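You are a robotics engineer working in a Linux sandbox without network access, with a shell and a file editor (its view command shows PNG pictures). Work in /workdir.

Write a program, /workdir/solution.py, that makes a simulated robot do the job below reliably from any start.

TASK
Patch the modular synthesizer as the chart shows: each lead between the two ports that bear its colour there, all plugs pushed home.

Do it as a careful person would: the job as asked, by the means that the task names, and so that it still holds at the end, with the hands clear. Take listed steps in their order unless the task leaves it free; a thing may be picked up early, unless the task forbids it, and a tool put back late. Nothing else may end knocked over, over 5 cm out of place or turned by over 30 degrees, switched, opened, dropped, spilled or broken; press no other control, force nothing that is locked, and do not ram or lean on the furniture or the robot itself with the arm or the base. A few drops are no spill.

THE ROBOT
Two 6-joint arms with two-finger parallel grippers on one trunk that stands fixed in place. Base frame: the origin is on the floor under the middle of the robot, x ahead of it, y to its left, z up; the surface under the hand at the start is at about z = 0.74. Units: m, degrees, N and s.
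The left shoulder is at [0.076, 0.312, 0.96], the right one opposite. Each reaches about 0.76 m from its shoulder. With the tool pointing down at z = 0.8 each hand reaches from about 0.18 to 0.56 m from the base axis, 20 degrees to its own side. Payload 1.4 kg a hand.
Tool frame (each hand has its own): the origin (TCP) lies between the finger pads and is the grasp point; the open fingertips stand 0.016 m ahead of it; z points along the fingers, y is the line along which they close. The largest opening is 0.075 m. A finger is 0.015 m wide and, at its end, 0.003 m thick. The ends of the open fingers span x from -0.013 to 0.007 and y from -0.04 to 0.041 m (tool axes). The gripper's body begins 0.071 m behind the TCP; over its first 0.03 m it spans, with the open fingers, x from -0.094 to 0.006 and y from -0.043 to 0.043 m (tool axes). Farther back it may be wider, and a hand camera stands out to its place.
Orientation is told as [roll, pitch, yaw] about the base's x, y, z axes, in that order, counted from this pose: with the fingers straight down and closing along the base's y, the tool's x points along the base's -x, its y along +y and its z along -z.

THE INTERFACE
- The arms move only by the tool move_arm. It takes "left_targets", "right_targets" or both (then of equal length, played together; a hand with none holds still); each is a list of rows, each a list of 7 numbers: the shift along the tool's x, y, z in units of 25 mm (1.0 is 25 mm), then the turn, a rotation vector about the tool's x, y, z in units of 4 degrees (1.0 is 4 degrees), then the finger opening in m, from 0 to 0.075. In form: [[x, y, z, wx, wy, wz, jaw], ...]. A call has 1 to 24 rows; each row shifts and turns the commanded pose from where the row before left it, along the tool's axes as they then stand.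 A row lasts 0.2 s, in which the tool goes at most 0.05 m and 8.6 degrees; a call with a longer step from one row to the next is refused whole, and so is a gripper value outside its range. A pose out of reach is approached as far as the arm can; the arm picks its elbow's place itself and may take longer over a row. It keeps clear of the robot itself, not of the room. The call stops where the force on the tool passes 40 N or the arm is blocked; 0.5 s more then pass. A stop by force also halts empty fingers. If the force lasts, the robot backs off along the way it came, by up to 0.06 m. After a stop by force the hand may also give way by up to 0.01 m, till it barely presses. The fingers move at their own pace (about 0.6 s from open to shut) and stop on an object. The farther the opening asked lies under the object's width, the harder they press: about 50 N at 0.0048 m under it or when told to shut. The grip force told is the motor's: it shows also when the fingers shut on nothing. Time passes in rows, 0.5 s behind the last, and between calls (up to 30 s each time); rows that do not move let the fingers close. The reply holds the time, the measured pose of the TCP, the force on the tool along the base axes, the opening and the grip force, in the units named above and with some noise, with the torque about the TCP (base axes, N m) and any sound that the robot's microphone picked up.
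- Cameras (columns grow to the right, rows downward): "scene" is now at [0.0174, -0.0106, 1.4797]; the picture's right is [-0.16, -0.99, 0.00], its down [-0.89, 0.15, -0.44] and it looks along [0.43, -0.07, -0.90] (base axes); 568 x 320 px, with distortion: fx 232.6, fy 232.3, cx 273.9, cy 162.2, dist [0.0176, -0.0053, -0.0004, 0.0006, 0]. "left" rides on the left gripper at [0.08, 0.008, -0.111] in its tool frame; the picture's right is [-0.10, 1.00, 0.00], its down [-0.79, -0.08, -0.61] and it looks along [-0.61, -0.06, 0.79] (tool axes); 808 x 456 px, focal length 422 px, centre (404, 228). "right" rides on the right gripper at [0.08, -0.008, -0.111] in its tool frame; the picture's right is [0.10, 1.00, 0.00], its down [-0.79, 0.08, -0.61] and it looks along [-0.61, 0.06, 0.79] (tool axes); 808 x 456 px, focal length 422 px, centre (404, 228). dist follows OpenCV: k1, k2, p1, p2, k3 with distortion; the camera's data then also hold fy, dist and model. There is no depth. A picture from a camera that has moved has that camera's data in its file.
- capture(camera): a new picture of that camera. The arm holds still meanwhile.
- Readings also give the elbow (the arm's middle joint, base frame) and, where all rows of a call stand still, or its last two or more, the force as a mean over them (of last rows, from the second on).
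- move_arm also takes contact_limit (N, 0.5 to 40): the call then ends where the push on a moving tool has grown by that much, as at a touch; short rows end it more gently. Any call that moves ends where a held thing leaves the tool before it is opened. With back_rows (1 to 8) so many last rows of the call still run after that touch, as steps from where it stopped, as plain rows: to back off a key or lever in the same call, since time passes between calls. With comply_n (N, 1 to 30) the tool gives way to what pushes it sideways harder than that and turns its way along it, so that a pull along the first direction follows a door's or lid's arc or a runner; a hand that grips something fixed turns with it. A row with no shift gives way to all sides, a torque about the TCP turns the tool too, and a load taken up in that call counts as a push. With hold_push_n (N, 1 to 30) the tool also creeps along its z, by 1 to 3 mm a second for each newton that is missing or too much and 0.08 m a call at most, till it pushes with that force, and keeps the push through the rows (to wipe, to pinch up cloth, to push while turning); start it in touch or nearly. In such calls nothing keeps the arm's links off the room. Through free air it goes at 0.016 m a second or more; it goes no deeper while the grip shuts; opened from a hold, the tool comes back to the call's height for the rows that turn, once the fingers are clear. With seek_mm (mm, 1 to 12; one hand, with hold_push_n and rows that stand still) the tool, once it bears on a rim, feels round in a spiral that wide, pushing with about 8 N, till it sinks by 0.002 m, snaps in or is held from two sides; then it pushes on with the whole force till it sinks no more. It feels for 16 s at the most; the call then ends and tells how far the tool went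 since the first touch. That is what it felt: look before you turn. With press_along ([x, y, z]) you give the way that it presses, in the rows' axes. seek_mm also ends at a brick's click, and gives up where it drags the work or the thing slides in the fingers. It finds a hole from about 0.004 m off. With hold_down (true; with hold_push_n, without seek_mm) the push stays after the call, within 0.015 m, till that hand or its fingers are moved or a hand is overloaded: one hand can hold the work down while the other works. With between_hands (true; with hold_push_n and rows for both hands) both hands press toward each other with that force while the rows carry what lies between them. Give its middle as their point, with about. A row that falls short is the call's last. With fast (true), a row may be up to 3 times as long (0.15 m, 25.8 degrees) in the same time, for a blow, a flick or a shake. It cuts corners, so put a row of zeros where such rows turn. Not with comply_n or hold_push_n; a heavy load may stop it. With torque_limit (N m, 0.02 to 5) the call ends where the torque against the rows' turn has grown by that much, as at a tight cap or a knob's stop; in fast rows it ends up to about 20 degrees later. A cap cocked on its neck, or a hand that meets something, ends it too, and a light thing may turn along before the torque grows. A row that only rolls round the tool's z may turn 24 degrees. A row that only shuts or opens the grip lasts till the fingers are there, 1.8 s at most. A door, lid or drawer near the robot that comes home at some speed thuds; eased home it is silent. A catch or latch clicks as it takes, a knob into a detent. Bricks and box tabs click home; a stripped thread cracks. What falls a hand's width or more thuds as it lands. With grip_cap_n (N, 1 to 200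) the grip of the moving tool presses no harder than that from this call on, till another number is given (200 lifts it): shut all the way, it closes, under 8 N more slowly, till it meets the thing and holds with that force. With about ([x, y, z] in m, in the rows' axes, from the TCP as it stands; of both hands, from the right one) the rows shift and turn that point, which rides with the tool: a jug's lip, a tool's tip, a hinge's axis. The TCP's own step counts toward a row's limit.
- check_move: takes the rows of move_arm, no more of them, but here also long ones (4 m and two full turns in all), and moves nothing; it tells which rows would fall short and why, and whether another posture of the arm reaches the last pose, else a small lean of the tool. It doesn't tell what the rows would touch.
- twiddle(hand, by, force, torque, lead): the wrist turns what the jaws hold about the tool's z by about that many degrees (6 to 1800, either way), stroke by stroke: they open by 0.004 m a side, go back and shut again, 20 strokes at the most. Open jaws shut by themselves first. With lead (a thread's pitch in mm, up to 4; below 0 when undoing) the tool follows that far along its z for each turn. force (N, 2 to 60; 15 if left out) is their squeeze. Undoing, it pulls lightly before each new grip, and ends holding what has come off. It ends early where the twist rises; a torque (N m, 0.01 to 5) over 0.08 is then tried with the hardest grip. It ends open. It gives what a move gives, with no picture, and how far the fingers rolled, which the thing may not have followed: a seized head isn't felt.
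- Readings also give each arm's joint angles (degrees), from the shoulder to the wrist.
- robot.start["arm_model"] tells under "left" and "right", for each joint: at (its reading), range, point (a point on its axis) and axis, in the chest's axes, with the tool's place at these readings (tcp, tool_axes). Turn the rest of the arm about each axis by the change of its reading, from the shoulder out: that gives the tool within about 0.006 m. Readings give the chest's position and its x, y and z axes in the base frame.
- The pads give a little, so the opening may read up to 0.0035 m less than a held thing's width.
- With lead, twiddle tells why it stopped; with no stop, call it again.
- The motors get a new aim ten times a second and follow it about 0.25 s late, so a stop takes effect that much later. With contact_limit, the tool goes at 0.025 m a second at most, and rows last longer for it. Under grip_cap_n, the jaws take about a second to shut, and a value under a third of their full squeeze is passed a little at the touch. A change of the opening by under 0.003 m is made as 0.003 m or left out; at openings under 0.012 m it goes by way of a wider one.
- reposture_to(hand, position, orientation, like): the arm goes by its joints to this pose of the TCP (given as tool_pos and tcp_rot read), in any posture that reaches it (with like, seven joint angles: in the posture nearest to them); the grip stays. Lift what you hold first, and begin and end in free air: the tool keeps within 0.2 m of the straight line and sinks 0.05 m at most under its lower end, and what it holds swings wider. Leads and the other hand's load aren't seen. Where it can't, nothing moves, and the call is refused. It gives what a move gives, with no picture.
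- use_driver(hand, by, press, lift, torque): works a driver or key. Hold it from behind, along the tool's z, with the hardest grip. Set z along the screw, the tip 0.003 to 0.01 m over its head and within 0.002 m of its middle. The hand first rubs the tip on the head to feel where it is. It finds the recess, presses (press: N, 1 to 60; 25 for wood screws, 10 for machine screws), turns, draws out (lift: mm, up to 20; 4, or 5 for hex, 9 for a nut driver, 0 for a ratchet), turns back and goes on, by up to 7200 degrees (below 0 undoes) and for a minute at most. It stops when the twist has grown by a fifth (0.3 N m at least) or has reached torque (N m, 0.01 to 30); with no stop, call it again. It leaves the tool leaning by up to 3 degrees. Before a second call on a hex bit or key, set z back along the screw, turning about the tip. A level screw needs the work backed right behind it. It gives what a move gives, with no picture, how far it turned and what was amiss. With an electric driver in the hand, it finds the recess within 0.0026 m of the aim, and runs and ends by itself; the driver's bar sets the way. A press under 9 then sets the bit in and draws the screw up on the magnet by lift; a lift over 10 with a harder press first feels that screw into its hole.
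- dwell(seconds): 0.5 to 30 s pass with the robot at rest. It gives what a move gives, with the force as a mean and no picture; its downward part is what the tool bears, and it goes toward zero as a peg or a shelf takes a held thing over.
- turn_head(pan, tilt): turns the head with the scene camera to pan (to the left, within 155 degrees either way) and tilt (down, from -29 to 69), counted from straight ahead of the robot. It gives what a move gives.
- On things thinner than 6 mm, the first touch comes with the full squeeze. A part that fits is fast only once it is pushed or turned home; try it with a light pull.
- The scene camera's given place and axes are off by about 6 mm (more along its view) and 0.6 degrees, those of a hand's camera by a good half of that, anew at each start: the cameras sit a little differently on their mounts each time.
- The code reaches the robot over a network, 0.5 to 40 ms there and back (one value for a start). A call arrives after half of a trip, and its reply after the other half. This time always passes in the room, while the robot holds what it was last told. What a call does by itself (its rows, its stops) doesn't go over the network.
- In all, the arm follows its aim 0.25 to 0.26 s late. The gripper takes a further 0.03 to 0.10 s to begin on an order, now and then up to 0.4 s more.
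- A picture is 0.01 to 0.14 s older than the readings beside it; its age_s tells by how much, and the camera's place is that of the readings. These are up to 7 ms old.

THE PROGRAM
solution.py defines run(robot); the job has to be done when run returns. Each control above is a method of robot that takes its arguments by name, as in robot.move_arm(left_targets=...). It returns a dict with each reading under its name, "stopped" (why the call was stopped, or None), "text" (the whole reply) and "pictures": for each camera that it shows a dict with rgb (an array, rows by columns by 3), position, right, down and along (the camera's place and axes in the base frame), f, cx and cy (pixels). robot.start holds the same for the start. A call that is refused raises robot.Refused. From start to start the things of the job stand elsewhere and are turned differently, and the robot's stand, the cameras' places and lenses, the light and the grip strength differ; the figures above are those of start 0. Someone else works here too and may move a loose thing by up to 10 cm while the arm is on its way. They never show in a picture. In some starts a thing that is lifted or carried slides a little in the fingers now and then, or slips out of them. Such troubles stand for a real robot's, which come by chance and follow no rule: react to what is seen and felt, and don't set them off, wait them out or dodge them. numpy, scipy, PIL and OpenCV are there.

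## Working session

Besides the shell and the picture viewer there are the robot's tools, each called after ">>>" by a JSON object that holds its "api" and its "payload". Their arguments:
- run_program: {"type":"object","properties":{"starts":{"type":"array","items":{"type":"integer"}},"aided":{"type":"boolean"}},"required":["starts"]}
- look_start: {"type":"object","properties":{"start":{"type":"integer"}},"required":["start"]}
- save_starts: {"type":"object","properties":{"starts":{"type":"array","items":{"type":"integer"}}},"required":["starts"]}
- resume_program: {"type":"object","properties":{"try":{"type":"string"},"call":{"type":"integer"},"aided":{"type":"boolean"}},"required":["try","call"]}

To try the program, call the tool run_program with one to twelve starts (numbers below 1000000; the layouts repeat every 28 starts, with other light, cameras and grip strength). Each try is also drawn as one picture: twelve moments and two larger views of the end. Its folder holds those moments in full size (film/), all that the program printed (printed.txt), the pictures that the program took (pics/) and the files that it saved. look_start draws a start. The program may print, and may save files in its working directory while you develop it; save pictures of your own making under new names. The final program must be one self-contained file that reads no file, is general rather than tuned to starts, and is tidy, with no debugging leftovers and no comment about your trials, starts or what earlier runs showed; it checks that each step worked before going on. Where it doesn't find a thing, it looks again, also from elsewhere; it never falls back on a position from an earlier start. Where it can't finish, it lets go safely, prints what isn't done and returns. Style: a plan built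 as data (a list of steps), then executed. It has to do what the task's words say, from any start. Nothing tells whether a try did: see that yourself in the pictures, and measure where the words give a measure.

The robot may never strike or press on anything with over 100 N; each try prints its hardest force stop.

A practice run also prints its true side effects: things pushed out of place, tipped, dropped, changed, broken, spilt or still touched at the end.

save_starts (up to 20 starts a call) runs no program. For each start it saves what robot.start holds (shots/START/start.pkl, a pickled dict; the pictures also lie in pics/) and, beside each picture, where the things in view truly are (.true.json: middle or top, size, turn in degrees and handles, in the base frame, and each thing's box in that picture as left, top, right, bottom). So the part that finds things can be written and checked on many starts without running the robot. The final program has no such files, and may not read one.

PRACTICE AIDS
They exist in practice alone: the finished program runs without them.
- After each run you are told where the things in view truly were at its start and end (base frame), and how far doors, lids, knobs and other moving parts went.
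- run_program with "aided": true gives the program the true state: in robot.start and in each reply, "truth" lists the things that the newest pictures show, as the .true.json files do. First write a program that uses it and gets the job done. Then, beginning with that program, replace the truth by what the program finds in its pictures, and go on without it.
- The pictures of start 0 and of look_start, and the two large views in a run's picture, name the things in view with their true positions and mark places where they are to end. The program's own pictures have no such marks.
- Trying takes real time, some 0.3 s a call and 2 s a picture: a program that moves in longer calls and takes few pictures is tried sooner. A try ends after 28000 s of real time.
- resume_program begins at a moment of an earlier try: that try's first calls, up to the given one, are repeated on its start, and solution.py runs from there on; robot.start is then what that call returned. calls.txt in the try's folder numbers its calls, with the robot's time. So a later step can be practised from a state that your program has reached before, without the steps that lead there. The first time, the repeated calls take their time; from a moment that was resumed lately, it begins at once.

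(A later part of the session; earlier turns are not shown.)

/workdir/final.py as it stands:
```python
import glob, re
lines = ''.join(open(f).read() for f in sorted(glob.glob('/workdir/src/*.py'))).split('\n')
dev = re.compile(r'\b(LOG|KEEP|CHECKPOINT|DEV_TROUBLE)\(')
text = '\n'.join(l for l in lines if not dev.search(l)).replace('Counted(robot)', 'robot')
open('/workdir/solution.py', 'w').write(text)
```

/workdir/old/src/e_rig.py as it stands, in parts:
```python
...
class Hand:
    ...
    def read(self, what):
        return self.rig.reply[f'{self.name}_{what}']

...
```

```bash
cd /workdir && sed -n 1131,1540p solution.py
```

```text
                if clearance > best[0]:
                    best = (clearance, k if index else option)
                if clearance >= room:
                    break
        if best[1] is None:
            raise Trouble('no pose in reach is clear')
        return best[1]

    def play(self, paths, **options):
        """Leads the commanded poses along paths {hand: poses}. Tells whether they got through without a stop."""
        for first in range(0, max(map(len, paths.values())), 24):
            parts = {hand: poses[first:first + 24] for hand, poses in paths.items()}
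            reply = self.call('move_arm', **{hand.name + '_targets': hand.rows(part) for hand, part in parts.items()},
                              **options)
            for hand, part in parts.items():
                hand.commanded = hand.told if reply['stopped'] else part[-1]
            if reply['stopped']:
                self.check_holds()
                return False
        self.check_holds()
        return True

    def squeeze(self, hands, newtons):
        self.call('move_arm', **{hand.name + '_targets': [[0.0] * 7] for hand in hands}, grip_cap_n=newtons)

    def check_holds(self):
        lost = [hand for hand in self.hands if hand.held is not None and hand.width < 0.006]
        for hand in lost:
            hand.held = None
        if lost:
            raise Trouble('a plug has slipped out')

    def joint_paths(self, goals):
        """Closely spaced joint angles {hand: angles} from the commanded poses through goals {hand: poses}."""
        paths = {}
        for hand, poses in goals.items():
            start = hand.link.solve(hand.commanded, hand.q)
            stops = [hand.q if start is None else start]
            stops += [hand.angles(pose) for pose in (*map(hand.in_reach, poses[:-1]), poses[-1])]
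            if any(q is None for q in stops):
                return None
            paths[hand] = np.vstack([stops[:1]] + [np.linspace(a, b, 13)[1:] for a, b in zip(stops, stops[1:])])
        return paths

    def move(self, goals, step=0.035, spin=7.5, ease=False, **options):
        """Moves the hands through goals {hand: poses}, by their joints. Only a call with options may stop early."""
        paths = self.joint_paths(goals)
        if paths is None:
            raise Trouble('a pose is out of reach')
        tools = [[hand.link.chain(q)[0] for q in path] for hand, path in paths.items()]
        costs = np.max([[np.max(np.divide(gap(a, b), (step, spin))) for a, b in zip(t, t[1:])] for t in tools], 0)
        along = np.r_[0, np.cumsum(costs + 1e-9)]
        paces = np.ones(int(along[-1]) + 1)
        if ease:
            paces = np.convolve(paces, np.ones(SWING_ROWS))
        marks = np.minimum(np.cumsum(paces) / paces.sum(), 1) * along[-1]
        done = self.play({hand: [hand.link.chain(q)[0] for q in interp1d(along, path, axis=0)(marks)]
                          for hand, path in paths.items()}, **options)
        if options:
            return done
        misses = np.array([gap(hand.commanded, hand.told) for hand in goals])
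        for hand, (distance, angle) in zip(goals, misses):
            if distance > 0.007 or angle > 2.5:
                hand.resync()
        if not done or (misses > (0.025, 10)).any():
            raise Trouble('a move was stopped or fell short')
        return True

    def travel(self, goals, **pace):
        """Moves the hands to goals {hand: pose} by the lowest way that is clear."""
        best, starts = (-np.inf, None), {hand: hand.pose for hand in goals}
        rest = {hand: hand.q for hand in self.hands if hand not in goals}
        for up, down in DETOURS:
            route = {hand: [lifted(starts[hand], up)] * bool(up) + [lifted(goal, down)] * bool(down) + [goal]
                     for hand, goal in goals.items()}
            paths = self.joint_paths(route)
            if paths is None:
                continue
            rooms = [self.clearance({**rest, **dict(zip(paths, qs))}) for qs in list(zip(*paths.values()))[::2]]
            room = min(rooms) - min(rooms[0], rooms[-1], 0.02)
            best = max(best, (room, route), key=lambda item: item[0])
            if room > -0.002:
                break
        if best[0] < -0.03:
            raise Trouble('there is no clear way')
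        self.move(best[1], **pace)

    def sight_panel(self, hand, view, guess=None):
        """Finds the panel in a hand's picture and learns from it. Gives the panel's pose as that hand has to take
        it, and sets the picture's pose by the panel; or gives None."""
        expected = inverse(view.pose) @ (self.calibration.panel() if guess is None else guess)
        found = self.panel.locate(view, expected, hand.calibrated and guess is None)
        if found is None:
            return None
        in_camera, places = found
        if not self.panel.learnt:
            self.panel.learn(view, in_camera)
        seen = hand.pose @ hand.link.camera_in_tool() @ in_camera
        shift = apply(seen - self.calibration.panel(), places)
        if hand.calibrated and np.linalg.norm(shift[:, :2], axis=1).mean() > 0.005 + abs(shift[:, 2].mean()):
            self.calibration.place_panel(seen)
        self.calibration.add(hand.name, hand.q, in_camera, places)
        self.calibration.fit()
        view.pose = self.calibration.panel() @ inverse(in_camera)
        return hand.pose @ hand.link.camera_in_tool() @ in_camera

    def sight_with_both(self, views):
        """sight_panel for pictures {hand: view}, of which one at least has to show the panel."""
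        panels = {hand: self.sight_panel(hand, view) for hand, view in views.items()}
        if all(panel is None for panel in panels.values()):
            panels = {hand: self.sight_panel(hand, view, find_panel_roughly(view)[1]) for hand, view in views.items()}
        if all(panel is None for panel in panels.values()):
            raise Trouble('the panel is not to be seen')
        return {hand: self.calibration.panel() if panel is None else panel for hand, panel in panels.items()}


# ---------------------------------------------------------------- the job

HEADINGS = (35, 50, 65, 80, 20)     # of a hand over a port, turned inward from straight ahead; the handiest first
# Places of the hand that watches a plug go in: how far behind the port and beside it (m), and its bearing.
WATCHING = ((0.04, 0.17, 55), (0.04, 0.19, 55), (0.02, 0.17, 60), (0.0, 0.17, 45), (0.0, 0.19, 45), (-0.03, 0.18, 40),
            (0.02, 0.21, 55), (-0.02, 0.21, 45))
ROCKED = frame(turn(np.radians([0, -8, 0])), (0, 0, 0.018))     # as far as a hand moves from over a port to rock a plug
# Pushes on a plug till it snaps in: the force (N), and the tilts (degrees) toward the camera and sideways.
PUSHES = ((24, 0, 0), (30, 0, 0), (30, -4, 0), (30, 4, 0), (30, 0, 3), (30, 0, -3), (30, -7, 0), (24, 0, 0))


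class Job:
    def __init__(self, robot):
        self.rig = Rig(robot)
        self.hands = self.rig.hands
        self.leads = {}             # colour: its two ports, from the chart
        self.seated = {}            # port: colour
        self.inspected = {}         # the same, at the last check
        self.nearest = {}           # colour: the hand that last saw that lead lying loose
        self.vacant = {}            # hand: how far ahead the lead lay that it last picked up
        self.misses = Counter()     # port: how often a plug in its present hold has failed to go in there
        self.setbacks = 0           # in the step in work; each one changes the way in which it is tried again

    @property
    def panel(self):
        return self.rig.calibration.panel()

    @property
    def holders(self):
        return [hand for hand in self.hands if hand.held is not None]

    def rest_pose(self, hand):
        return frame(tool_axes(0, -10, 0), (0.27, 0.40 * hand.side, 1.0))

    def rest(self, *hands):
        self.rig.travel({hand: self.rest_pose(hand) for hand in hands or self.hands})

    # ------------------------------------------------------------ getting to know the scene

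    def survey(self):
        """Finds the panel and the chart roughly, with the head's camera."""
        rig = self.rig
        for hand in self.hands:
            hand.jaw = OPEN
        rig.move({hand: [frame(tool_axes(0, 0, 0), (0.25, 0.45 * hand.side, 1.02))] for hand in self.hands})
        if self.setbacks:
            rig.call('turn_head', pan=(0, 20, -20)[self.setbacks % 3], tilt=60)
        scene = rig.picture('scene')
        (panel_score, panel), (chart_score, chart) = find_panel_roughly(scene), find_chart(scene)
        if panel_score < 0.4 or chart_score < 0.3:
            raise Trouble('the synthesizer or its chart is not to be seen')
        rig.calibration.place_panel(panel)
        rig.chart = stood_on_table(chart, scene.pose[:3, 3])

    def calibrate(self, hand):
        """Learns from the panel how a hand and its camera truly stand."""
        rig, views, sightings = self.rig, [], 0
        if self.setbacks:
            self.survey()
        for y, distance, bearing, dip in ((0, .28, 0, 56), (-.05, .22, -35, 55), (.06, .2, -80, 62),
                                          (0, .24, -10, 42), (.05, .22, 20, 60)):
            hand.go(hand.aimed_at(apply(self.panel, (0.03, y * hand.side, 0)), distance, bearing * hand.side, dip))
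            views.append(hand.look())
            seen = rig.sight_panel(hand, views[-1], None if sightings else find_panel_roughly(views[-1])[1]) is not None
            if seen and not sightings:
                hand.cast = colour_cast(views[-1], self.panel)
            sightings += seen
        if sightings < 4:
            raise Trouble('the panel is not seen clearly enough')
        tips = find_finger_tips(views, hand.link.camera, hand.width) or []
        rig.calibration.tips[hand.name] = [(corner, (uv - views[0].c) / views[0].f) for corner, uv in tips]
        rig.calibration.fit()
        hand.calibrated = True
        self.rest(hand)

    def read_chart(self):
        rig, hand = self.rig, self.hands[1 - self.setbacks % 2]
        if self.setbacks > 1:
            scene = rig.picture('scene')
            rig.chart = stood_on_table(find_chart(scene)[1], scene.pose[:3, 3])
        aim, distance = apply(rig.chart, (0.045, 0, 0)), (0.40, 0.44, 0.46, 0.38)[self.setbacks % 4]
        hand.jaw = 0.0
        rig.travel(rig.choose({hand: hand.aimed_at(aim, distance, -12 * hand.side, dip)} for dip in (24, 18, 12)))
        view = hand.look()
        self.rest(hand)
        score, chart = find_chart(view)
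        leads = read_dots(view, chart) if score > 0.5 else None
        if not leads:
            raise Trouble('the chart cannot be read')
        self.leads, rig.chart = leads, stood_on_table(chart, view.pose[:3, 3])

    # ------------------------------------------------------------ fetching a lead

    def level(self, point):
        """The height of a plug's axis if it lies at this place."""
        over_case = box_distance(CASE[:, :2], apply(inverse(self.panel), point)[:2]) < 0
        return PANEL_Z + RADIUS if over_case else TABLE_Z + 0.012

    def loose_plugs(self, view, colour, least=0.5):
        """The plugs of a colour that a picture shows lying about."""
        found = [(score, plug) for score, plug in spot_plugs(view, colour, self.level)
                 if score > 0.4 and not behind_chart(self.rig.chart, view.pose[:3, 3], middle(plug))]
        return [plug for score, plug in found if score > max(least, 0.85 * found[0][0])]

    def vantages(self, colour):
        """Where to look for a lead: at the trays first, then over the whole table."""
        hands = sorted(self.hands, key=lambda hand: hand is not self.nearest.get(colour))
        spots = [(hand, 0.34, 0.315, 90, 88) for hand in hands]
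        spots += [(hand, x, y, 0, 78) for y in (0.12, 0.36) for hand in hands for x in (0.40, 0.31, 0.49, 0.23)]
        for hand, x, y, bearing, dip in spots:
            aim = np.array([x, self.panel[1, 3] + y * hand.side, TABLE_Z + 0.02])
            yield hand, [hand.aimed_at(aim, 0.33, bearing * hand.side, dip - less) for less in (0, 12, 24)]

    def grasps(self, plugs):
        """Ways {hand: pose} to pick up one of these plugs, the handiest first, each with its plug and hold."""
        for slant in (PICK_SLANT, 72, -PICK_SLANT, 90, -90):
            for plug in sorted(plugs, key=lambda p: abs(p[0][0] - 0.35)):
                for hand in sorted(self.hands, key=lambda h: -h.side * plug[0][1]):
                    yield {hand: picking(plug, hold_at(slant))}, plug, hold_at(slant)

    def search(self, colour):
        """Looks for a loose plug that a hand can pick up: (hand, plug, hold)."""
        for hand, poses in self.vantages(colour):
            try:
                hand.jaw = 0.0
                self.rig.travel(self.rig.choose({hand: pose, hand.other: self.rest_pose(hand.other)} for pose in poses))
                view = hand.look()
                for other in set(self.leads) - set(self.seated.values()) - set(self.nearest) - {colour}:
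                    if len(self.loose_plugs(view, other)) == 2:
                        self.nearest[other] = hand
                plugs = self.loose_plugs(view, colour)
                ways = list(self.grasps(plugs))
                best = self.rig.choose(({h: lifted(pose, 0.012) for h, pose in way[0].items()} for way in ways),
                                       room=0.001, alone=True, index=True)
            except Trouble as trouble:
                continue
            return (*ways[best][0], *ways[best][1:])
        raise Trouble(f'the {colour} lead is not to be found')

    def pick_up(self, colour):
        rig = self.rig
        hand, plug, hold = self.search(colour)
        self.nearest[colour], hand.jaw = hand, (0.028, 0.019)[self.setbacks % 2]
        for height in (0.07, 0.018, 0.018):
            rig.travel({hand: lifted(picking(plug, hold), height), hand.other: self.rest_pose(hand.other)})
            view = hand.look()
            mask_fingers(view, [(hand.pose, hand.width)], middle(plug))
            plugs = self.loose_plugs(view, colour, 0.45)
            if not plugs:
                raise Trouble(f'the {colour} plug is no longer there')
            before, plug = plug, min(plugs, key=lambda p: np.linalg.norm(middle(p) - middle(plug)))
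            if height < 0.05 and np.linalg.norm((middle(plug) - middle(before))[:2]) < 0.008:
                break
        self.vacant[hand] = np.mean([middle(p)[0] for p in plugs])
        grasp = picking(plug, hold)
        hand.go(lifted(grasp, 0.010))
        hand.settle(lifted(grasp, 0.010), 2)
        hand.shift(-UP * 0.024, 0.002, contact_limit=6)
        self.close_on(hand, hold)
        rising = [lifted(grasp, height) for height in (0.03, 0.10, 0.18)]
        hand.go(*(pose for pose in rising if hand.angles(pose) is not None))

    def close_on(self, hand, hold):
        hand.grip(0.0, grip_cap_n=200)
        if not 0.0075 < hand.width < 0.0125:
            hand.grip(0.028)
            raise Trouble('the fingers did not close on the plug')
        hand.held = hold

    # ------------------------------------------------------------ getting a plug into each hand

    def hang_pose(self, holder):
        roll = np.radians(-90 if slant_of(holder.held) > -20 else 90) * holder.side
        return frame(tool_axes(0, -60, -30 * holder.side) @ turn(UP * roll), (0.35, 0.15 * holder.side, 1.22))

    def free_end(self, holder, pose):
        """About where the nose of a lead's free plug hangs."""
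        return pose[:3, 3] - pose[:3, :3] @ holder.held[1] * 0.055 + (0.018, 0.012 * holder.side, -0.315)

    def passing(self, holder):
        """Poses in which the hands pass each other between hanging a lead and holding it side by side."""
        side = holder.side
        return {holder: frame(tool_axes(-45 * side, -15, 30 * side), (0.39, 0.30 * side, 1.11)),
                holder.other: frame(tool_axes(0, -50, 50 * side), (0.34, 0.14 * side, 0.95))}

    def take_free_end(self, colour, holder):
        """Lets the lead hang from one hand and takes its other plug with the other."""
        taker, side = holder.other, holder.side
        high = self.hang_pose(holder)
        if gap(holder.pose, high)[0] > 0.02:
            self.rest(taker)
            here = holder.pose[:3, 3]
            raised = [frame(high[:3, :3], (*(here + (high[:3, 3] - here) * share)[:2], max(here[2], 1.13)))
                      for share in (0.2, 0.5, 0.8)]
            by_way_of = [pose for pose in raised if holder.angles(pose, 6.0) is not None][:1]
            holder.go(*by_way_of, high, step=0.025, ease=True)
        around = self.free_end(holder, holder.pose)
        heading = compass((60, 45, 75)[self.setbacks % 3] * side)
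        try:
            self.catch(colour, taker, self.seek_hanging(colour, taker, around, heading), heading)
        except Trouble:
            taker.resync()
            taker.shift(-heading * np.clip((taker.pose[:3, 3] - around) @ heading + 0.1, 0, 0.1), 0.02)
            raise

    def sight_hanging(self, colour, hand, plug, searches, sides=(0.0,)):
        """A hanging plug as a new picture shows it. It is sought so far to the sides (m) of the expected one, within
        each (spread, lean) of the searches in turn."""
        view, score, found = hand.look(), 0.0, plug
        for aside, (spread, lean) in product(sides, searches):
            if score < 0.52:
                expected = plug[0] + aside * view.pose[:3, 0], plug[1]
                mask_fingers(view, [(hand.pose, hand.width)], middle(expected))
                score, found = best_of([(score, found), find_hanging(view, colour, expected, spread, lean)])
        if score < 0.47:
            raise Trouble('the hanging plug is not to be seen')
        return found

    def seek_hanging(self, colour, hand, around, heading):
        """Comes up to a plug that hangs about a place, and gives it. Failing that, it looks from farther back."""
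        def look_from(plug, short, height, *search):
            self.rig.travel({hand: lifted(catching(plug, heading, short), height)})
            return self.sight_hanging(colour, hand, plug, *search)

        hand.jaw = OPEN
        with suppress(Trouble):
            plug = look_from((around, -UP), 0.09, 0.02, [(0.025, 0.15), (0.04, 0.4)])
            if np.linalg.norm(plug[0] - around) < 0.05:
                return plug
        plug = look_from((around + 0.03 * UP, -UP), 0.13, 0.05, [(0.03, 0.8)], (0.0, 0.05, -0.05, 0.1, -0.1))
        return look_from(plug, 0.09, 0.02, [(0.025, 0.3), (0.04, 0.6)])

    def catch(self, colour, hand, plug, heading):
        """Closes in on a hanging plug along a heading, and grips it."""
        hand.jaw = jaw = min(0.04 + 0.05 * np.linalg.norm(plug[1][:2]), OPEN)
        hand.go(catching(plug, heading, 0.045), step=0.015)
        first = plug = self.sight_hanging(colour, hand, plug, [(0.01, 0.15), (0.02, 0.3)])
        hand.go(catching(plug, heading, 0.003), step=0.015)
        for _ in range(8):
            before, plug = plug, self.sight_hanging(colour, hand, plug, [(0.008, 0.15)])
            grasp = catching(plug, heading)
            if np.linalg.norm(middle(plug) - middle(first)) > 0.035:
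                break
            if gap(grasp, hand.pose)[0] > 0.007:
                hand.go(grasp, step=0.015)
            elif np.linalg.norm(middle(plug) - middle(before)) < 0.007:
                hand.settle(grasp)
                self.close_on(hand, caught_at(slant_of(carried(inverse(hand.pose), plug))))
                view = hand.look()
                mask_fingers(view, [(hand.pose, hand.width)], middle(plug))
                hand.held = fit_hold([view], colour, hand.pose, hand.held, (0.005, 0.005, 8))[1]
                turned = swivelled(hand.held, SEAT_SLANT)
                if firmly_held(hand.held, TURNABLE, -0.002) and firmly_held(turned, TURNABLE, -0.0005):
                    return
                hand.held = None
                hand.grip(jaw)
        raise Trouble('the hanging plug does not keep still')

    def hand_back(self, hand):
        """Lets go of a badly held plug so that it hangs from the other hand. The cord stays slack, lest it kink."""
        holder, side = hand.other, hand.other.side
        high, heading = self.hang_pose(holder), compass(60 * side)
        roll = np.radians(100 * side if slant_of(hand.held) < -20 else 0)
        axes = tool_axes(0, -TAKE_SLANT, 60 * side) @ turn(UP * roll)
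        low = frame(axes, self.free_end(holder, high) + 0.06 * UP - 0.025 * heading - axes @ hand.held[0])
        passing, facing = self.passing(holder), self.facing(0.19)
        self.rig.move({h: [facing[h], passing[h], last] for h, last in ((holder, high), (hand, low))})
        hand.held = None
        hand.grip(0.04)
        hand.go(frame(p=-0.08 * heading) @ low)
        self.rig.call('dwell', seconds=6)       # till the lead has stopped swinging

    # ------------------------------------------------------------ turning plugs in the fingers

    def facing(self, height=0.12):
        """Poses over the panel from which each hand sees the ports and the other's plug."""
        centre = apply(self.panel, (-0.005, 0, height)) * (1, 0.6, 1)
        return self.rig.choose(({hand: frame(tool_axes(0, -12, -28 * hand.side), centre + (0, y * hand.side, 0))
                                 for hand in self.hands} for y in (0.093, 0.097, 0.101, 0.106)), room=0.003, spare=1.0)

    def measure(self, colour, hands, spread):
        """Looks with both cameras and learns how these hands hold their plugs, which may have changed by spread
        (m, degrees). Gives the views, the panel as each hand has to take it, and the hands whose plugs are unseen."""
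        views = {hand: hand.look() for hand in self.hands}
        panels = self.rig.sight_with_both(views)
        tools = {hand: view.pose @ inverse(hand.link.camera_in_tool()) for hand, view in views.items()}
        unseen = []
        for hand in hands:
            for view in views.values():
                mask_fingers(view, [(tools[h], h.width) for h in self.hands], middle(carried(tools[hand], hand.held)))
            hold = track_hold(views[hand], views[hand.other], colour, tools[hand], hand.held, spread)
            if hold is None:
                unseen.append(hand)
            else:
```

```bash
cd /workdir && sed -n 1541,1909p solution.py
```

```text
                hand.held = hold
        return views, panels, unseen

    def slants(self, hand, port):
        """The least, the best and the greatest slant of a plug with which a hand comes handily at a port."""
        poses = {slant: self.over(hand, hold_at(slant), port, HEADINGS[0]) for slant in range(-4, 37, 2)}
        fit = [slant for slant, pose in poses.items() if self.has_room(hand, pose)] or [-4, 12]
        return fit[0], min(max(SEAT_SLANT, fit[0] + 8), fit[-1] - 5), fit[-1] + 1

    def wall_pose(self, hand, aim, done, depth, panel):
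        """The tool pose that has the pin's tip so deep in the case's back wall, with a share of its turn to the slant
        aim done. The tip rides up the wall as the plug comes upright, so that friction helps the turn."""
        pitch, slant = -17 * (1 - done) + (4 - aim) * done, slant_of(hand.held) * (1 - done) + aim * done
        axes = panel[:3, :3] @ tool_axes(0, pitch, -8 * hand.side)
        spot = (CASE[1, 0] + PIN_RADIUS - depth, 0.09 * hand.side - np.clip(self.panel[1, 3] / 2, -0.05, 0.05),
                -0.013 - 0.013 * np.sin(np.radians(slant + pitch)))
        tip = tip_of(swivelled(hand.held, slant))
        return hand.in_reach(frame(axes, apply(panel, spot) - axes @ tip), tip)

    def swivel(self, aims, panels, more):
        """Presses lightly held plugs' pins against the case's back wall till the plugs have the slants {hand: aim}.
        As the pads spring back, it turns them farther than that, and by more degrees on top."""
        rig, outward = self.rig, self.panel[:3, 0]

        def pose(hand, done, depth, height=0.0):
            if hand not in aims:
                done, depth = 0, -0.012
            aim = 1.5 * aims.get(hand, SEAT_SLANT) - 16 - more
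            return lifted(self.wall_pose(hand, aim, done, depth, panels[hand]), height)

        rig.move({h: [pose(h, 0, -0.012, 0.12), pose(h, 0, -0.008, 0.03), pose(h, 0, -0.008)] for h in self.hands})
        rig.squeeze(aims, 3)
        rig.move({hand: [pose(hand, done, depth) for done, depth in ((0, 0.004), (0.15, 0.008), (0.85, 0.008))]
                  for hand in aims}, step=0.003, contact_limit=25)
        for _ in range(6):
            short = {hand: (hand.pose - pose(hand, 1, 0))[:3, 3] @ outward for hand in aims}
            if max(short.values()) < 0.001:
                break
            steps = {hand: np.clip(by, 0.0015, 0.004) for hand, by in short.items() if by >= 0.001}
            rig.play({hand: [frame(p=(0.4 * UP - outward) * by) @ hand.commanded] for hand, by in steps.items()})
        rig.squeeze(aims, 200)
        for hand, aim in aims.items():
            hand.held = swivelled(hand.held, aim)
        facing = self.facing()
        rig.move({h: [pose(h, 0, -0.015), pose(h, 0, -0.015, 0.13), facing[h]] for h in self.hands})

    def ready_both(self, colour):
        """Gets both held plugs fit for their ports. Tells whether they are; if not, a badly held one now hangs free."""
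        upper = max(self.hands, key=lambda hand: hand.pose[2, 3])
        if upper.pose[2, 3] > 1.12:
            self.rig.move({hand: [self.passing(upper)[hand], self.facing(0.19)[hand]] for hand in self.hands})
        self.rig.move({hand: [lifted(hand.pose, max(0.0, pose[2, 3] - hand.pose[2, 3])), pose]
                       for hand, pose in self.facing().items()})
        for attempt in range(4):
            _, panels, unseen = self.measure(colour, self.hands, (0.003, 0.003, 9))
            aims = {}
            for hand, port in zip(self.hands, self.leads[colour]):
                least, best, greatest = self.slants(hand, port)
                if hand in unseen or self.misses[port] > 1 or not firmly_held(hand.held, (least, TURNABLE[1])):
                    self.misses[port] = 0
                    self.hand_back(hand)
                    return False
                at_edge = grip_of(hand.held)[1] > 0.004     # a further turn would push it off the pads
                if slant_of(hand.held) > (greatest if at_edge else min(greatest, 31)):
                    aims[hand] = best
            if not aims:
                return True
            self.swivel(aims, panels, 4 * attempt)
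        raise Trouble('a plug does not turn in the fingers')

    # ------------------------------------------------------------ plugging in

    def over(self, hand, hold, port, heading):
        """The tool pose that has a held plug upright over a port."""
        return gripping((apply(self.panel, PORTS[port]) + UP * 0.024, -UP), hold, compass(-heading * hand.side))

    def has_room(self, hand, over, room=0.006, spare=4.0):
        """Whether a hand can push a plug home from this pose, and rock it."""
        angles = [hand.angles(pose, spare) for pose in (over, lifted(over, -0.03), over @ ROCKED)]
        return all(q is not None and self.rig.clearance({hand: q}, alone=True) >= room for q in angles)

    def station(self, hand, hold, port, headings=HEADINGS):
        """Poses for a hand over a port and for the other hand to watch from the side. With a plug of its own, that one
        stands farther back if it can, so that the slack cord comes down behind the ports."""
        side, spot = hand.side, apply(self.panel, PORTS[port])
        overs = [(heading, self.over(hand, hold, port, heading)) for heading in headings]
        watches = [(behind, frame(tool_axes(0, -18, bearing * side), spot + (behind, -beside * side, 0.09)))
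                   for behind, beside, bearing in WATCHING]
        options = [{hand: over, hand.other: watch}
                   for heading, over in overs if self.has_room(hand, over, 0.002, 2.0)
                   for behind, watch in watches if behind <= 0.02 or (heading < 60 and hand.other.held is not None)]
        pushing = ({**option, hand: lifted(option[hand], -0.03)} for option in options)
        return options[self.rig.choose(pushing, room=0.004, spare=2.0, index=True)]

    def sidestep(self, port):
        """How far beside its port a plug has to come down, lest it land on the cord from a plug in front."""
        front = (port[0] - 1, port[1])
        if front not in self.seated:
            return np.zeros(3)
        middle_of_lead = np.mean([PORTS[end] for end in self.leads[self.seated[front]]], 0)
        return self.panel[:3, 1] * np.copysign(0.02, (PORTS[front] - middle_of_lead)[1])

    def hover(self, colour, hand, port, headings):
        """Brings a held plug over its port. Gives the hand's view there, the port's place and the hand's heading."""
        for _ in range(3):
            station = self.station(hand, hand.held, port, headings)
            landing = {**station, hand: frame(p=self.sidestep(port)) @ station[hand]}
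            rise = np.clip(2 * np.linalg.norm((landing[hand] - hand.pose)[:2, 3]), 0.02, 0.08)
            self.rig.move({h: [lifted(pose, rise if h is hand else 0.03), pose] for h, pose in landing.items()})
            if self.sidestep(port).any():
                hand.go(station[hand], step=0.005)
            views, panels, unseen = self.measure(colour, [hand], (0.002, 0.0012, 4))
            if unseen or not firmly_held(hand.held, (-10, 41), 0.002):
                raise Trouble('the plug has slid in the fingers')
            spot = apply(panels[hand], PORTS[port])
            error = tip_of(carried(hand.pose, hand.held)) - spot
            if np.linalg.norm(error[:2]) < 0.012:
                return views[hand], spot, -station[hand][:3, 0]
        raise Trouble('the plug does not come over its port')

    def seat(self, colour, hand, port):
        self.misses[port] += 1
        for attempt in range(3):
            for sense in (1, -1, 1):
                view, spot, heading = self.hover(colour, hand, port, np.roll(HEADINGS, -attempt))
                aside = cord_across(view, set(self.seated.values()) - {'white'}, apply(self.panel, PORTS[port]))
                if aside is None:
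                    break
                self.brush(hand, spot, sense * aside)
            self.lower_pin(hand, spot, heading)
            if self.push_home(hand, spot, PUSHES if attempt else PUSHES[:4]):
                self.seated[port], self.misses[port] = colour, 0
                return self.let_go(hand)
            hand.shift(UP * 0.055, 0.005)
            hand.resync()
        raise Trouble('the plug does not go home')

    def brush(self, hand, spot, way):
        """Brushes a cord off a port with the held plug's pin."""
        for along, height in ((-0.007, 0.008), (-0.007, 0.0015), (0.003, 0.0015), (0.013, 0.0012), (0.009, 0.008)):
            miss = spot + along * way + height * UP - tip_of(carried(hand.pose, hand.held))
            hand.settle(frame(p=miss) @ hand.pose, 2)

    def lower_pin(self, hand, spot, heading):
        """Lowers the pin till it touches; where that is beside the port's mouth, it aims anew."""
        aim = spot - 0.0005 * heading * (1, 1, 0)
        for retry in range(3):
            if retry:
                hand.shift(UP * 0.008)
            for height in (0.007, 0.0025):
                hand.settle(gripping((aim + UP * (PIN + height), -UP), hand.held, heading))
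            hand.shift(-UP * (PIN + 0.0045), 0.002, contact_limit=8)
            miss = tip_of(carried(hand.pose, hand.held)) - spot
            if miss[2] < -0.002 or np.linalg.norm(miss[:2]) < 0.0012:
                return
            aim = aim - 0.6 * np.clip(miss, -0.003, 0.003) * (1, 1, 0)

    def push_home(self, hand, spot, pushes=PUSHES):
        """Feels the pin into the port and pushes, rocking the plug if it binds. Tells whether it snapped in."""
        def depth():
            return spot[2] - tip_of(carried(hand.pose, hand.held))[2]

        def push(rows, force, **options):
            down = [float(v) for v in -UP @ hand.pose[:3, :3]]
            hand.send(rows, hold_push_n=force, press_along=down, **options)
            hand.resync()
            self.rig.check_holds()
            return heard(self.rig.reply, 'snap')

        if depth() < 0.0025:
            if push([[0.0] * 7] * 4, PUSHES[0][0], seek_mm=6):
                return True
            if depth() < 0.006:
                return False
        for before, now in zip(pushes[:1] + pushes, pushes):
            _, pitch, lean = np.subtract(now, before) / 4 / 6
            rows = [[0.0] * 7] * 2 + [[0, 0, 0, float(lean), float(pitch), 0, 0]] * 6
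            if push(rows, now[0], about=[float(v) for v in hand.held[0]]):
                return True
            if self.rig.reply['stopped'] or depth() > PIN + 0.009:
                break
        return False

    def let_go(self, hand):
        """Takes the push off a seated plug, opens and draws back."""
        for _ in range(3):
            push = self.rig.reply[hand.name + '_ft_force'][2]
            if push > 10:
                hand.shift(UP * min((push - 3) / 3500, 0.006))
        hand.held = None
        hand.grip(0.02)
        hand.go(hand.pose @ frame(p=(0.004, 0, -0.03)), lifted(hand.pose @ frame(p=(0.03, 0, -0.06)), 0.02))

    def regrip(self, hand, port, height=0.0):
        """Grips the plug that stands in a port, so far from home. Gives the port's place."""
        rig, hold = self.rig, hold_at(self.slants(hand, port)[1], 0.016)
        station = self.station(hand, hold, port)
        heading, hand.jaw = -station[hand][:3, 0], 0.022
        station[hand] = lifted(station[hand] @ frame(p=(0.03, 0, -0.03)), 0.01)
        rig.move({h: [lifted(pose, 0.04), pose] for h, pose in station.items()})
        spot = apply(rig.sight_with_both({h: h.look() for h in self.hands})[hand], PORTS[port])
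        grasp = gripping((spot + UP * height, -UP), hold, heading)
        hand.go(grasp @ frame(p=(0.015, 0, -0.015)), grasp, step=0.01)
        hand.settle(grasp, 2)
        self.close_on(hand, hold)
        return spot

    def unplug(self, hand, port):
        """Draws a lead's one seated plug out again."""
        self.regrip(hand, port)
        del self.seated[port]
        pops = self.rig.pops
        hand.shift(UP * 0.03, 0.003)
        self.rig.pops = pops
        hand.resync()
        hand.go(lifted(hand.pose, 0.06))

    # ------------------------------------------------------------ one lead, whatever has happened to it

    def patch(self, colour):
        ports = self.leads[colour]
        if self.setbacks == 4 and len(self.holders) == 1 and not set(ports) & set(self.seated):
            self.put_down()
        for _ in range(12):
            done = [port for port in ports if port in self.seated]
            if len(done) == len(ports):
                return
            if done and list(self.seated)[-1] != done[0]:
                raise Trouble('one plug is out, and the cord lies under others')
            if done:
                self.unplug(self.holders[0].other if self.holders else self.hands[ports.index(done[0])], done[0])
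            elif not self.holders:
                self.pick_up(colour)
            elif len(self.holders) == 1:
                self.take_free_end(colour, self.holders[0])
            elif self.ready_both(colour):
                for hand, port in zip(self.hands, ports):
                    self.seat(colour, hand, port)
        raise Trouble('the plugs cannot be got into a good hold')

    # ------------------------------------------------------------ checking the work

    def doubtful_plugs(self):
        """Looks at the plugs that went in. Gives {port: (score, height)} of those that are not seen to be home."""
        rig, doubtful = self.rig, dict.fromkeys(self.seated, (0.0, 0.0))
        for y, bearing, dip in ((0.06, -10, 50), (0.06, -70, 58), (0.06, 25, 56)):
            for hand in self.hands:
                if not any(PORTS[port][1] * hand.side > 0 for port in doubtful):
                    continue
                aim, hand.jaw = apply(self.panel, (0.035, y * hand.side, 0.01)), 0.0
                rig.travel(rig.choose({hand: hand.aimed_at(aim, 0.25, bearing * hand.side, dip + more),
                                       hand.other: self.rest_pose(hand.other)} for more in (0, 6, -6, 12)))
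                view = hand.look()
                rig.sight_with_both({hand: view})
                for port in list(doubtful):
                    spot = apply(self.panel, PORTS[port])
                    mask_fingers(view, [(hand.pose, hand.width)], spot)
                    score, height = find_standing(view, self.seated[port], spot)
                    doubtful[port] = best_of([doubtful[port], (score, height)])
                    if score > 0.36 and height < 0.0035:
                        del doubtful[port]
        self.rest()
        return doubtful

    def inspect(self):
        """Strikes off a plug that is out and pushes on one that stands proud. One that is only hidden, behind
        others, counts as home by its snap."""
        if self.seated == self.inspected and not (self.rig.pops or self.setbacks):
            return
        doubtful = self.doubtful_plugs()
        proud = [port for port, (score, _) in doubtful.items() if score > 0.36]
        for rank, port in enumerate(sorted(set(doubtful) - set(proud), key=doubtful.get)):
            if doubtful[port][0] < 0.15 or rank < self.rig.pops:
                del self.seated[port]
        self.inspected, self.rig.pops = dict(self.seated), 0
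        for port in proud:
            hand = self.hands[self.leads[self.seated[port]].index(port)]
            self.push_home(hand, self.regrip(hand, port, doubtful[port][1]))
            self.let_go(hand)
        if proud:
            raise Trouble(f'a {self.seated[proud[0]]} plug stands proud')

    # ------------------------------------------------------------ after trouble

    def back_off(self):
        """Grips firmly what is held, frees the empty fingers and rises clear."""
        for hand in self.hands:
            hand.resync()
            hand.grip(0.0 if hand.held is not None else max(hand.jaw, 0.022), grip_cap_n=200)
        self.rig.move({hand: [hand.in_reach(lifted(hand.pose, np.clip(0.92 - hand.pose[2, 3], 0, 0.12)))]
                       for hand in self.hands}, step=0.02)

    def put_down(self):
        """Lays what is held on the table beside the case; on the panel if the lead's other end is in."""
        if len(self.holders) == 2:
            self.hand_back(self.hands[1 - self.setbacks % 2])
        for hand in self.holders:
            self.rest(hand.other)
            if len(self.seated) % 2:
                low = self.facing(0.06)[hand]
            else:
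                place = (self.vacant.get(hand, 0.36), self.panel[1, 3] + 0.26 * hand.side, 0.775)
                low = frame(tool_axes(0, -30, 40 * hand.side), place)
                self.rig.travel({hand: frame(p=(0, 0.12 * hand.side, 0.30)) @ low}, step=0.025, ease=True)
            hand.go(low, step=0.02, contact_limit=15)
            hand.held = None
            hand.grip(0.03)
            hand.go(lifted(hand.pose, 0.08))

    def finish(self):
        """Opens the hands and takes them clear of the work."""
        for hand in self.holders:
            hand.held = None
            hand.grip(0.03)
        for hands in ([self.hands], [self.hands[:1], self.hands[1:]], [self.hands[1:], self.hands[:1]])[self.setbacks]:
            self.rest(*hands)


# ---------------------------------------------------------------- the plan

Step = namedtuple('Step', 'name action arguments tries vital')


def preparation(job):
    return [Step('find the synthesizer', job.survey, (), 4, True),
            *(Step(f'gauge the {hand.name} arm', job.calibrate, (hand,), 3, True) for hand in job.hands[::-1]),
            Step('read the chart', job.read_chart, (), 6, True)]


def patching(job):
    """Two rounds; the second has work only where the first has left some."""
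    return 2 * [*(Step(f'patch the {colour} lead', job.patch, (colour,), 7, False) for colour in job.leads),
                Step('check that the plugs are home', job.inspect, (), 3, False)]


def attempt(action, *arguments):
    """Carries out an action. Gives the trouble that ended it, or None. A picture that defeats the maths is one."""
    try:
        action(*arguments)
    except (Trouble, ValueError, LookupError, cv2.error) as trouble:
        return trouble
    return None


def execute(job, step):
    """Tries a step till it has worked. Tells whether it has."""
    for job.setbacks in range(step.tries):
        trouble = attempt(step.action, *step.arguments)
        if trouble is None:
            return True
        attempt(job.back_off)
    print(f'Could not {step.name}: {trouble}.')
    return False


def carry_out(job, plan):
    """Executes the steps of a plan in their order. Tells whether it got to the end."""
    give_up_lead = Step('put the lead down', job.put_down, (), 3, True)
    return all(execute(job, step) or (not step.vital and execute(job, give_up_lead)) for step in plan)


def run(robot):
    job = Job(robot)
    if carry_out(job, preparation(job)):
        carry_out(job, patching(job))
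    execute(job, Step('take the hands clear', job.finish, (), 3, True))
    left = [colour for colour, ports in job.leads.items() if not set(ports) <= set(job.seated)]
    if left or not job.leads:
        print('Not patched:', ', '.join(left) or 'any lead')
```

```bash
cd /workdir && grep -n -A2 "except Trouble as trouble" src/*.py; cat >> final.py <<'EOF'
text = text.replace("            except Trouble as trouble:\n                continue", "            except Trouble:\n                continue")
open('/workdir/solution.py', 'w').write(text)
EOF
python3 final.py; python3 -m pyflakes solution.py 2>&1 | head; python3 - <<'EOF'
import ast,re,collections
s=open('/workdir/solution.py').read()
t=ast.parse(s)
names=[n.name for n in ast.walk(t) if isinstance(n,(ast.FunctionDef,ast.ClassDef))]
for n in t.body:
    if isinstance(n,ast.Assign):
        names+=[x.id for tt in n.targets for x in ast.walk(tt) if isinstance(x,ast.Name)]
for n in set(names):
    if len(re.findall(r'\b'+n+r'\b',s))<2: print('unused',n)
import builtins
defined=set(dir(builtins))|{x.id for x in ast.walk(t) if isinstance(x,ast.Name) and isinstance(x.ctx,ast.Store)}|set(names)|{a.arg for x in ast.walk(t) if isinstance(x,ast.arguments) for a in x.args+x.kwonlyargs+([x.vararg] if x.vararg else [])+([x.kwarg] if x.kwarg else [])}|{(a.asname or a.name) for x in ast.walk(t) if isinstance(x,(ast.Import,ast.ImportFrom)) for a in x.names}|{x.name for x in ast.walk(t) if isinstance(x,ast.ExceptHandler)}
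print({x.id for x in ast.walk(t) if isinstance(x,ast.Name)}-defined)
EOF
grep -n "print(\|open(" solution.py; cp solution.py clean_079.py; python3 -c "print([(s,s%28) for s in (130001,141002,152003,163004,174005,185006,196007,207008,238009,249010)])"
```

```text
src/g_job.py:143:            except Trouble as trouble:
src/g_job.py-144-                LOG('   search:', trouble)
src/g_job.py-145-                continue
python3.13: No module named pyflakes
set()
1892:    print(f'Could not {step.name}: {trouble}.')
1909:        print('Not patched:', ', '.join(left) or 'any lead')
[(130001, 25), (141002, 22), (152003, 19), (163004, 16), (174005, 13), (185006, 10), (196007, 7), (207008, 4), (238009, 9), (249010, 6)]
```

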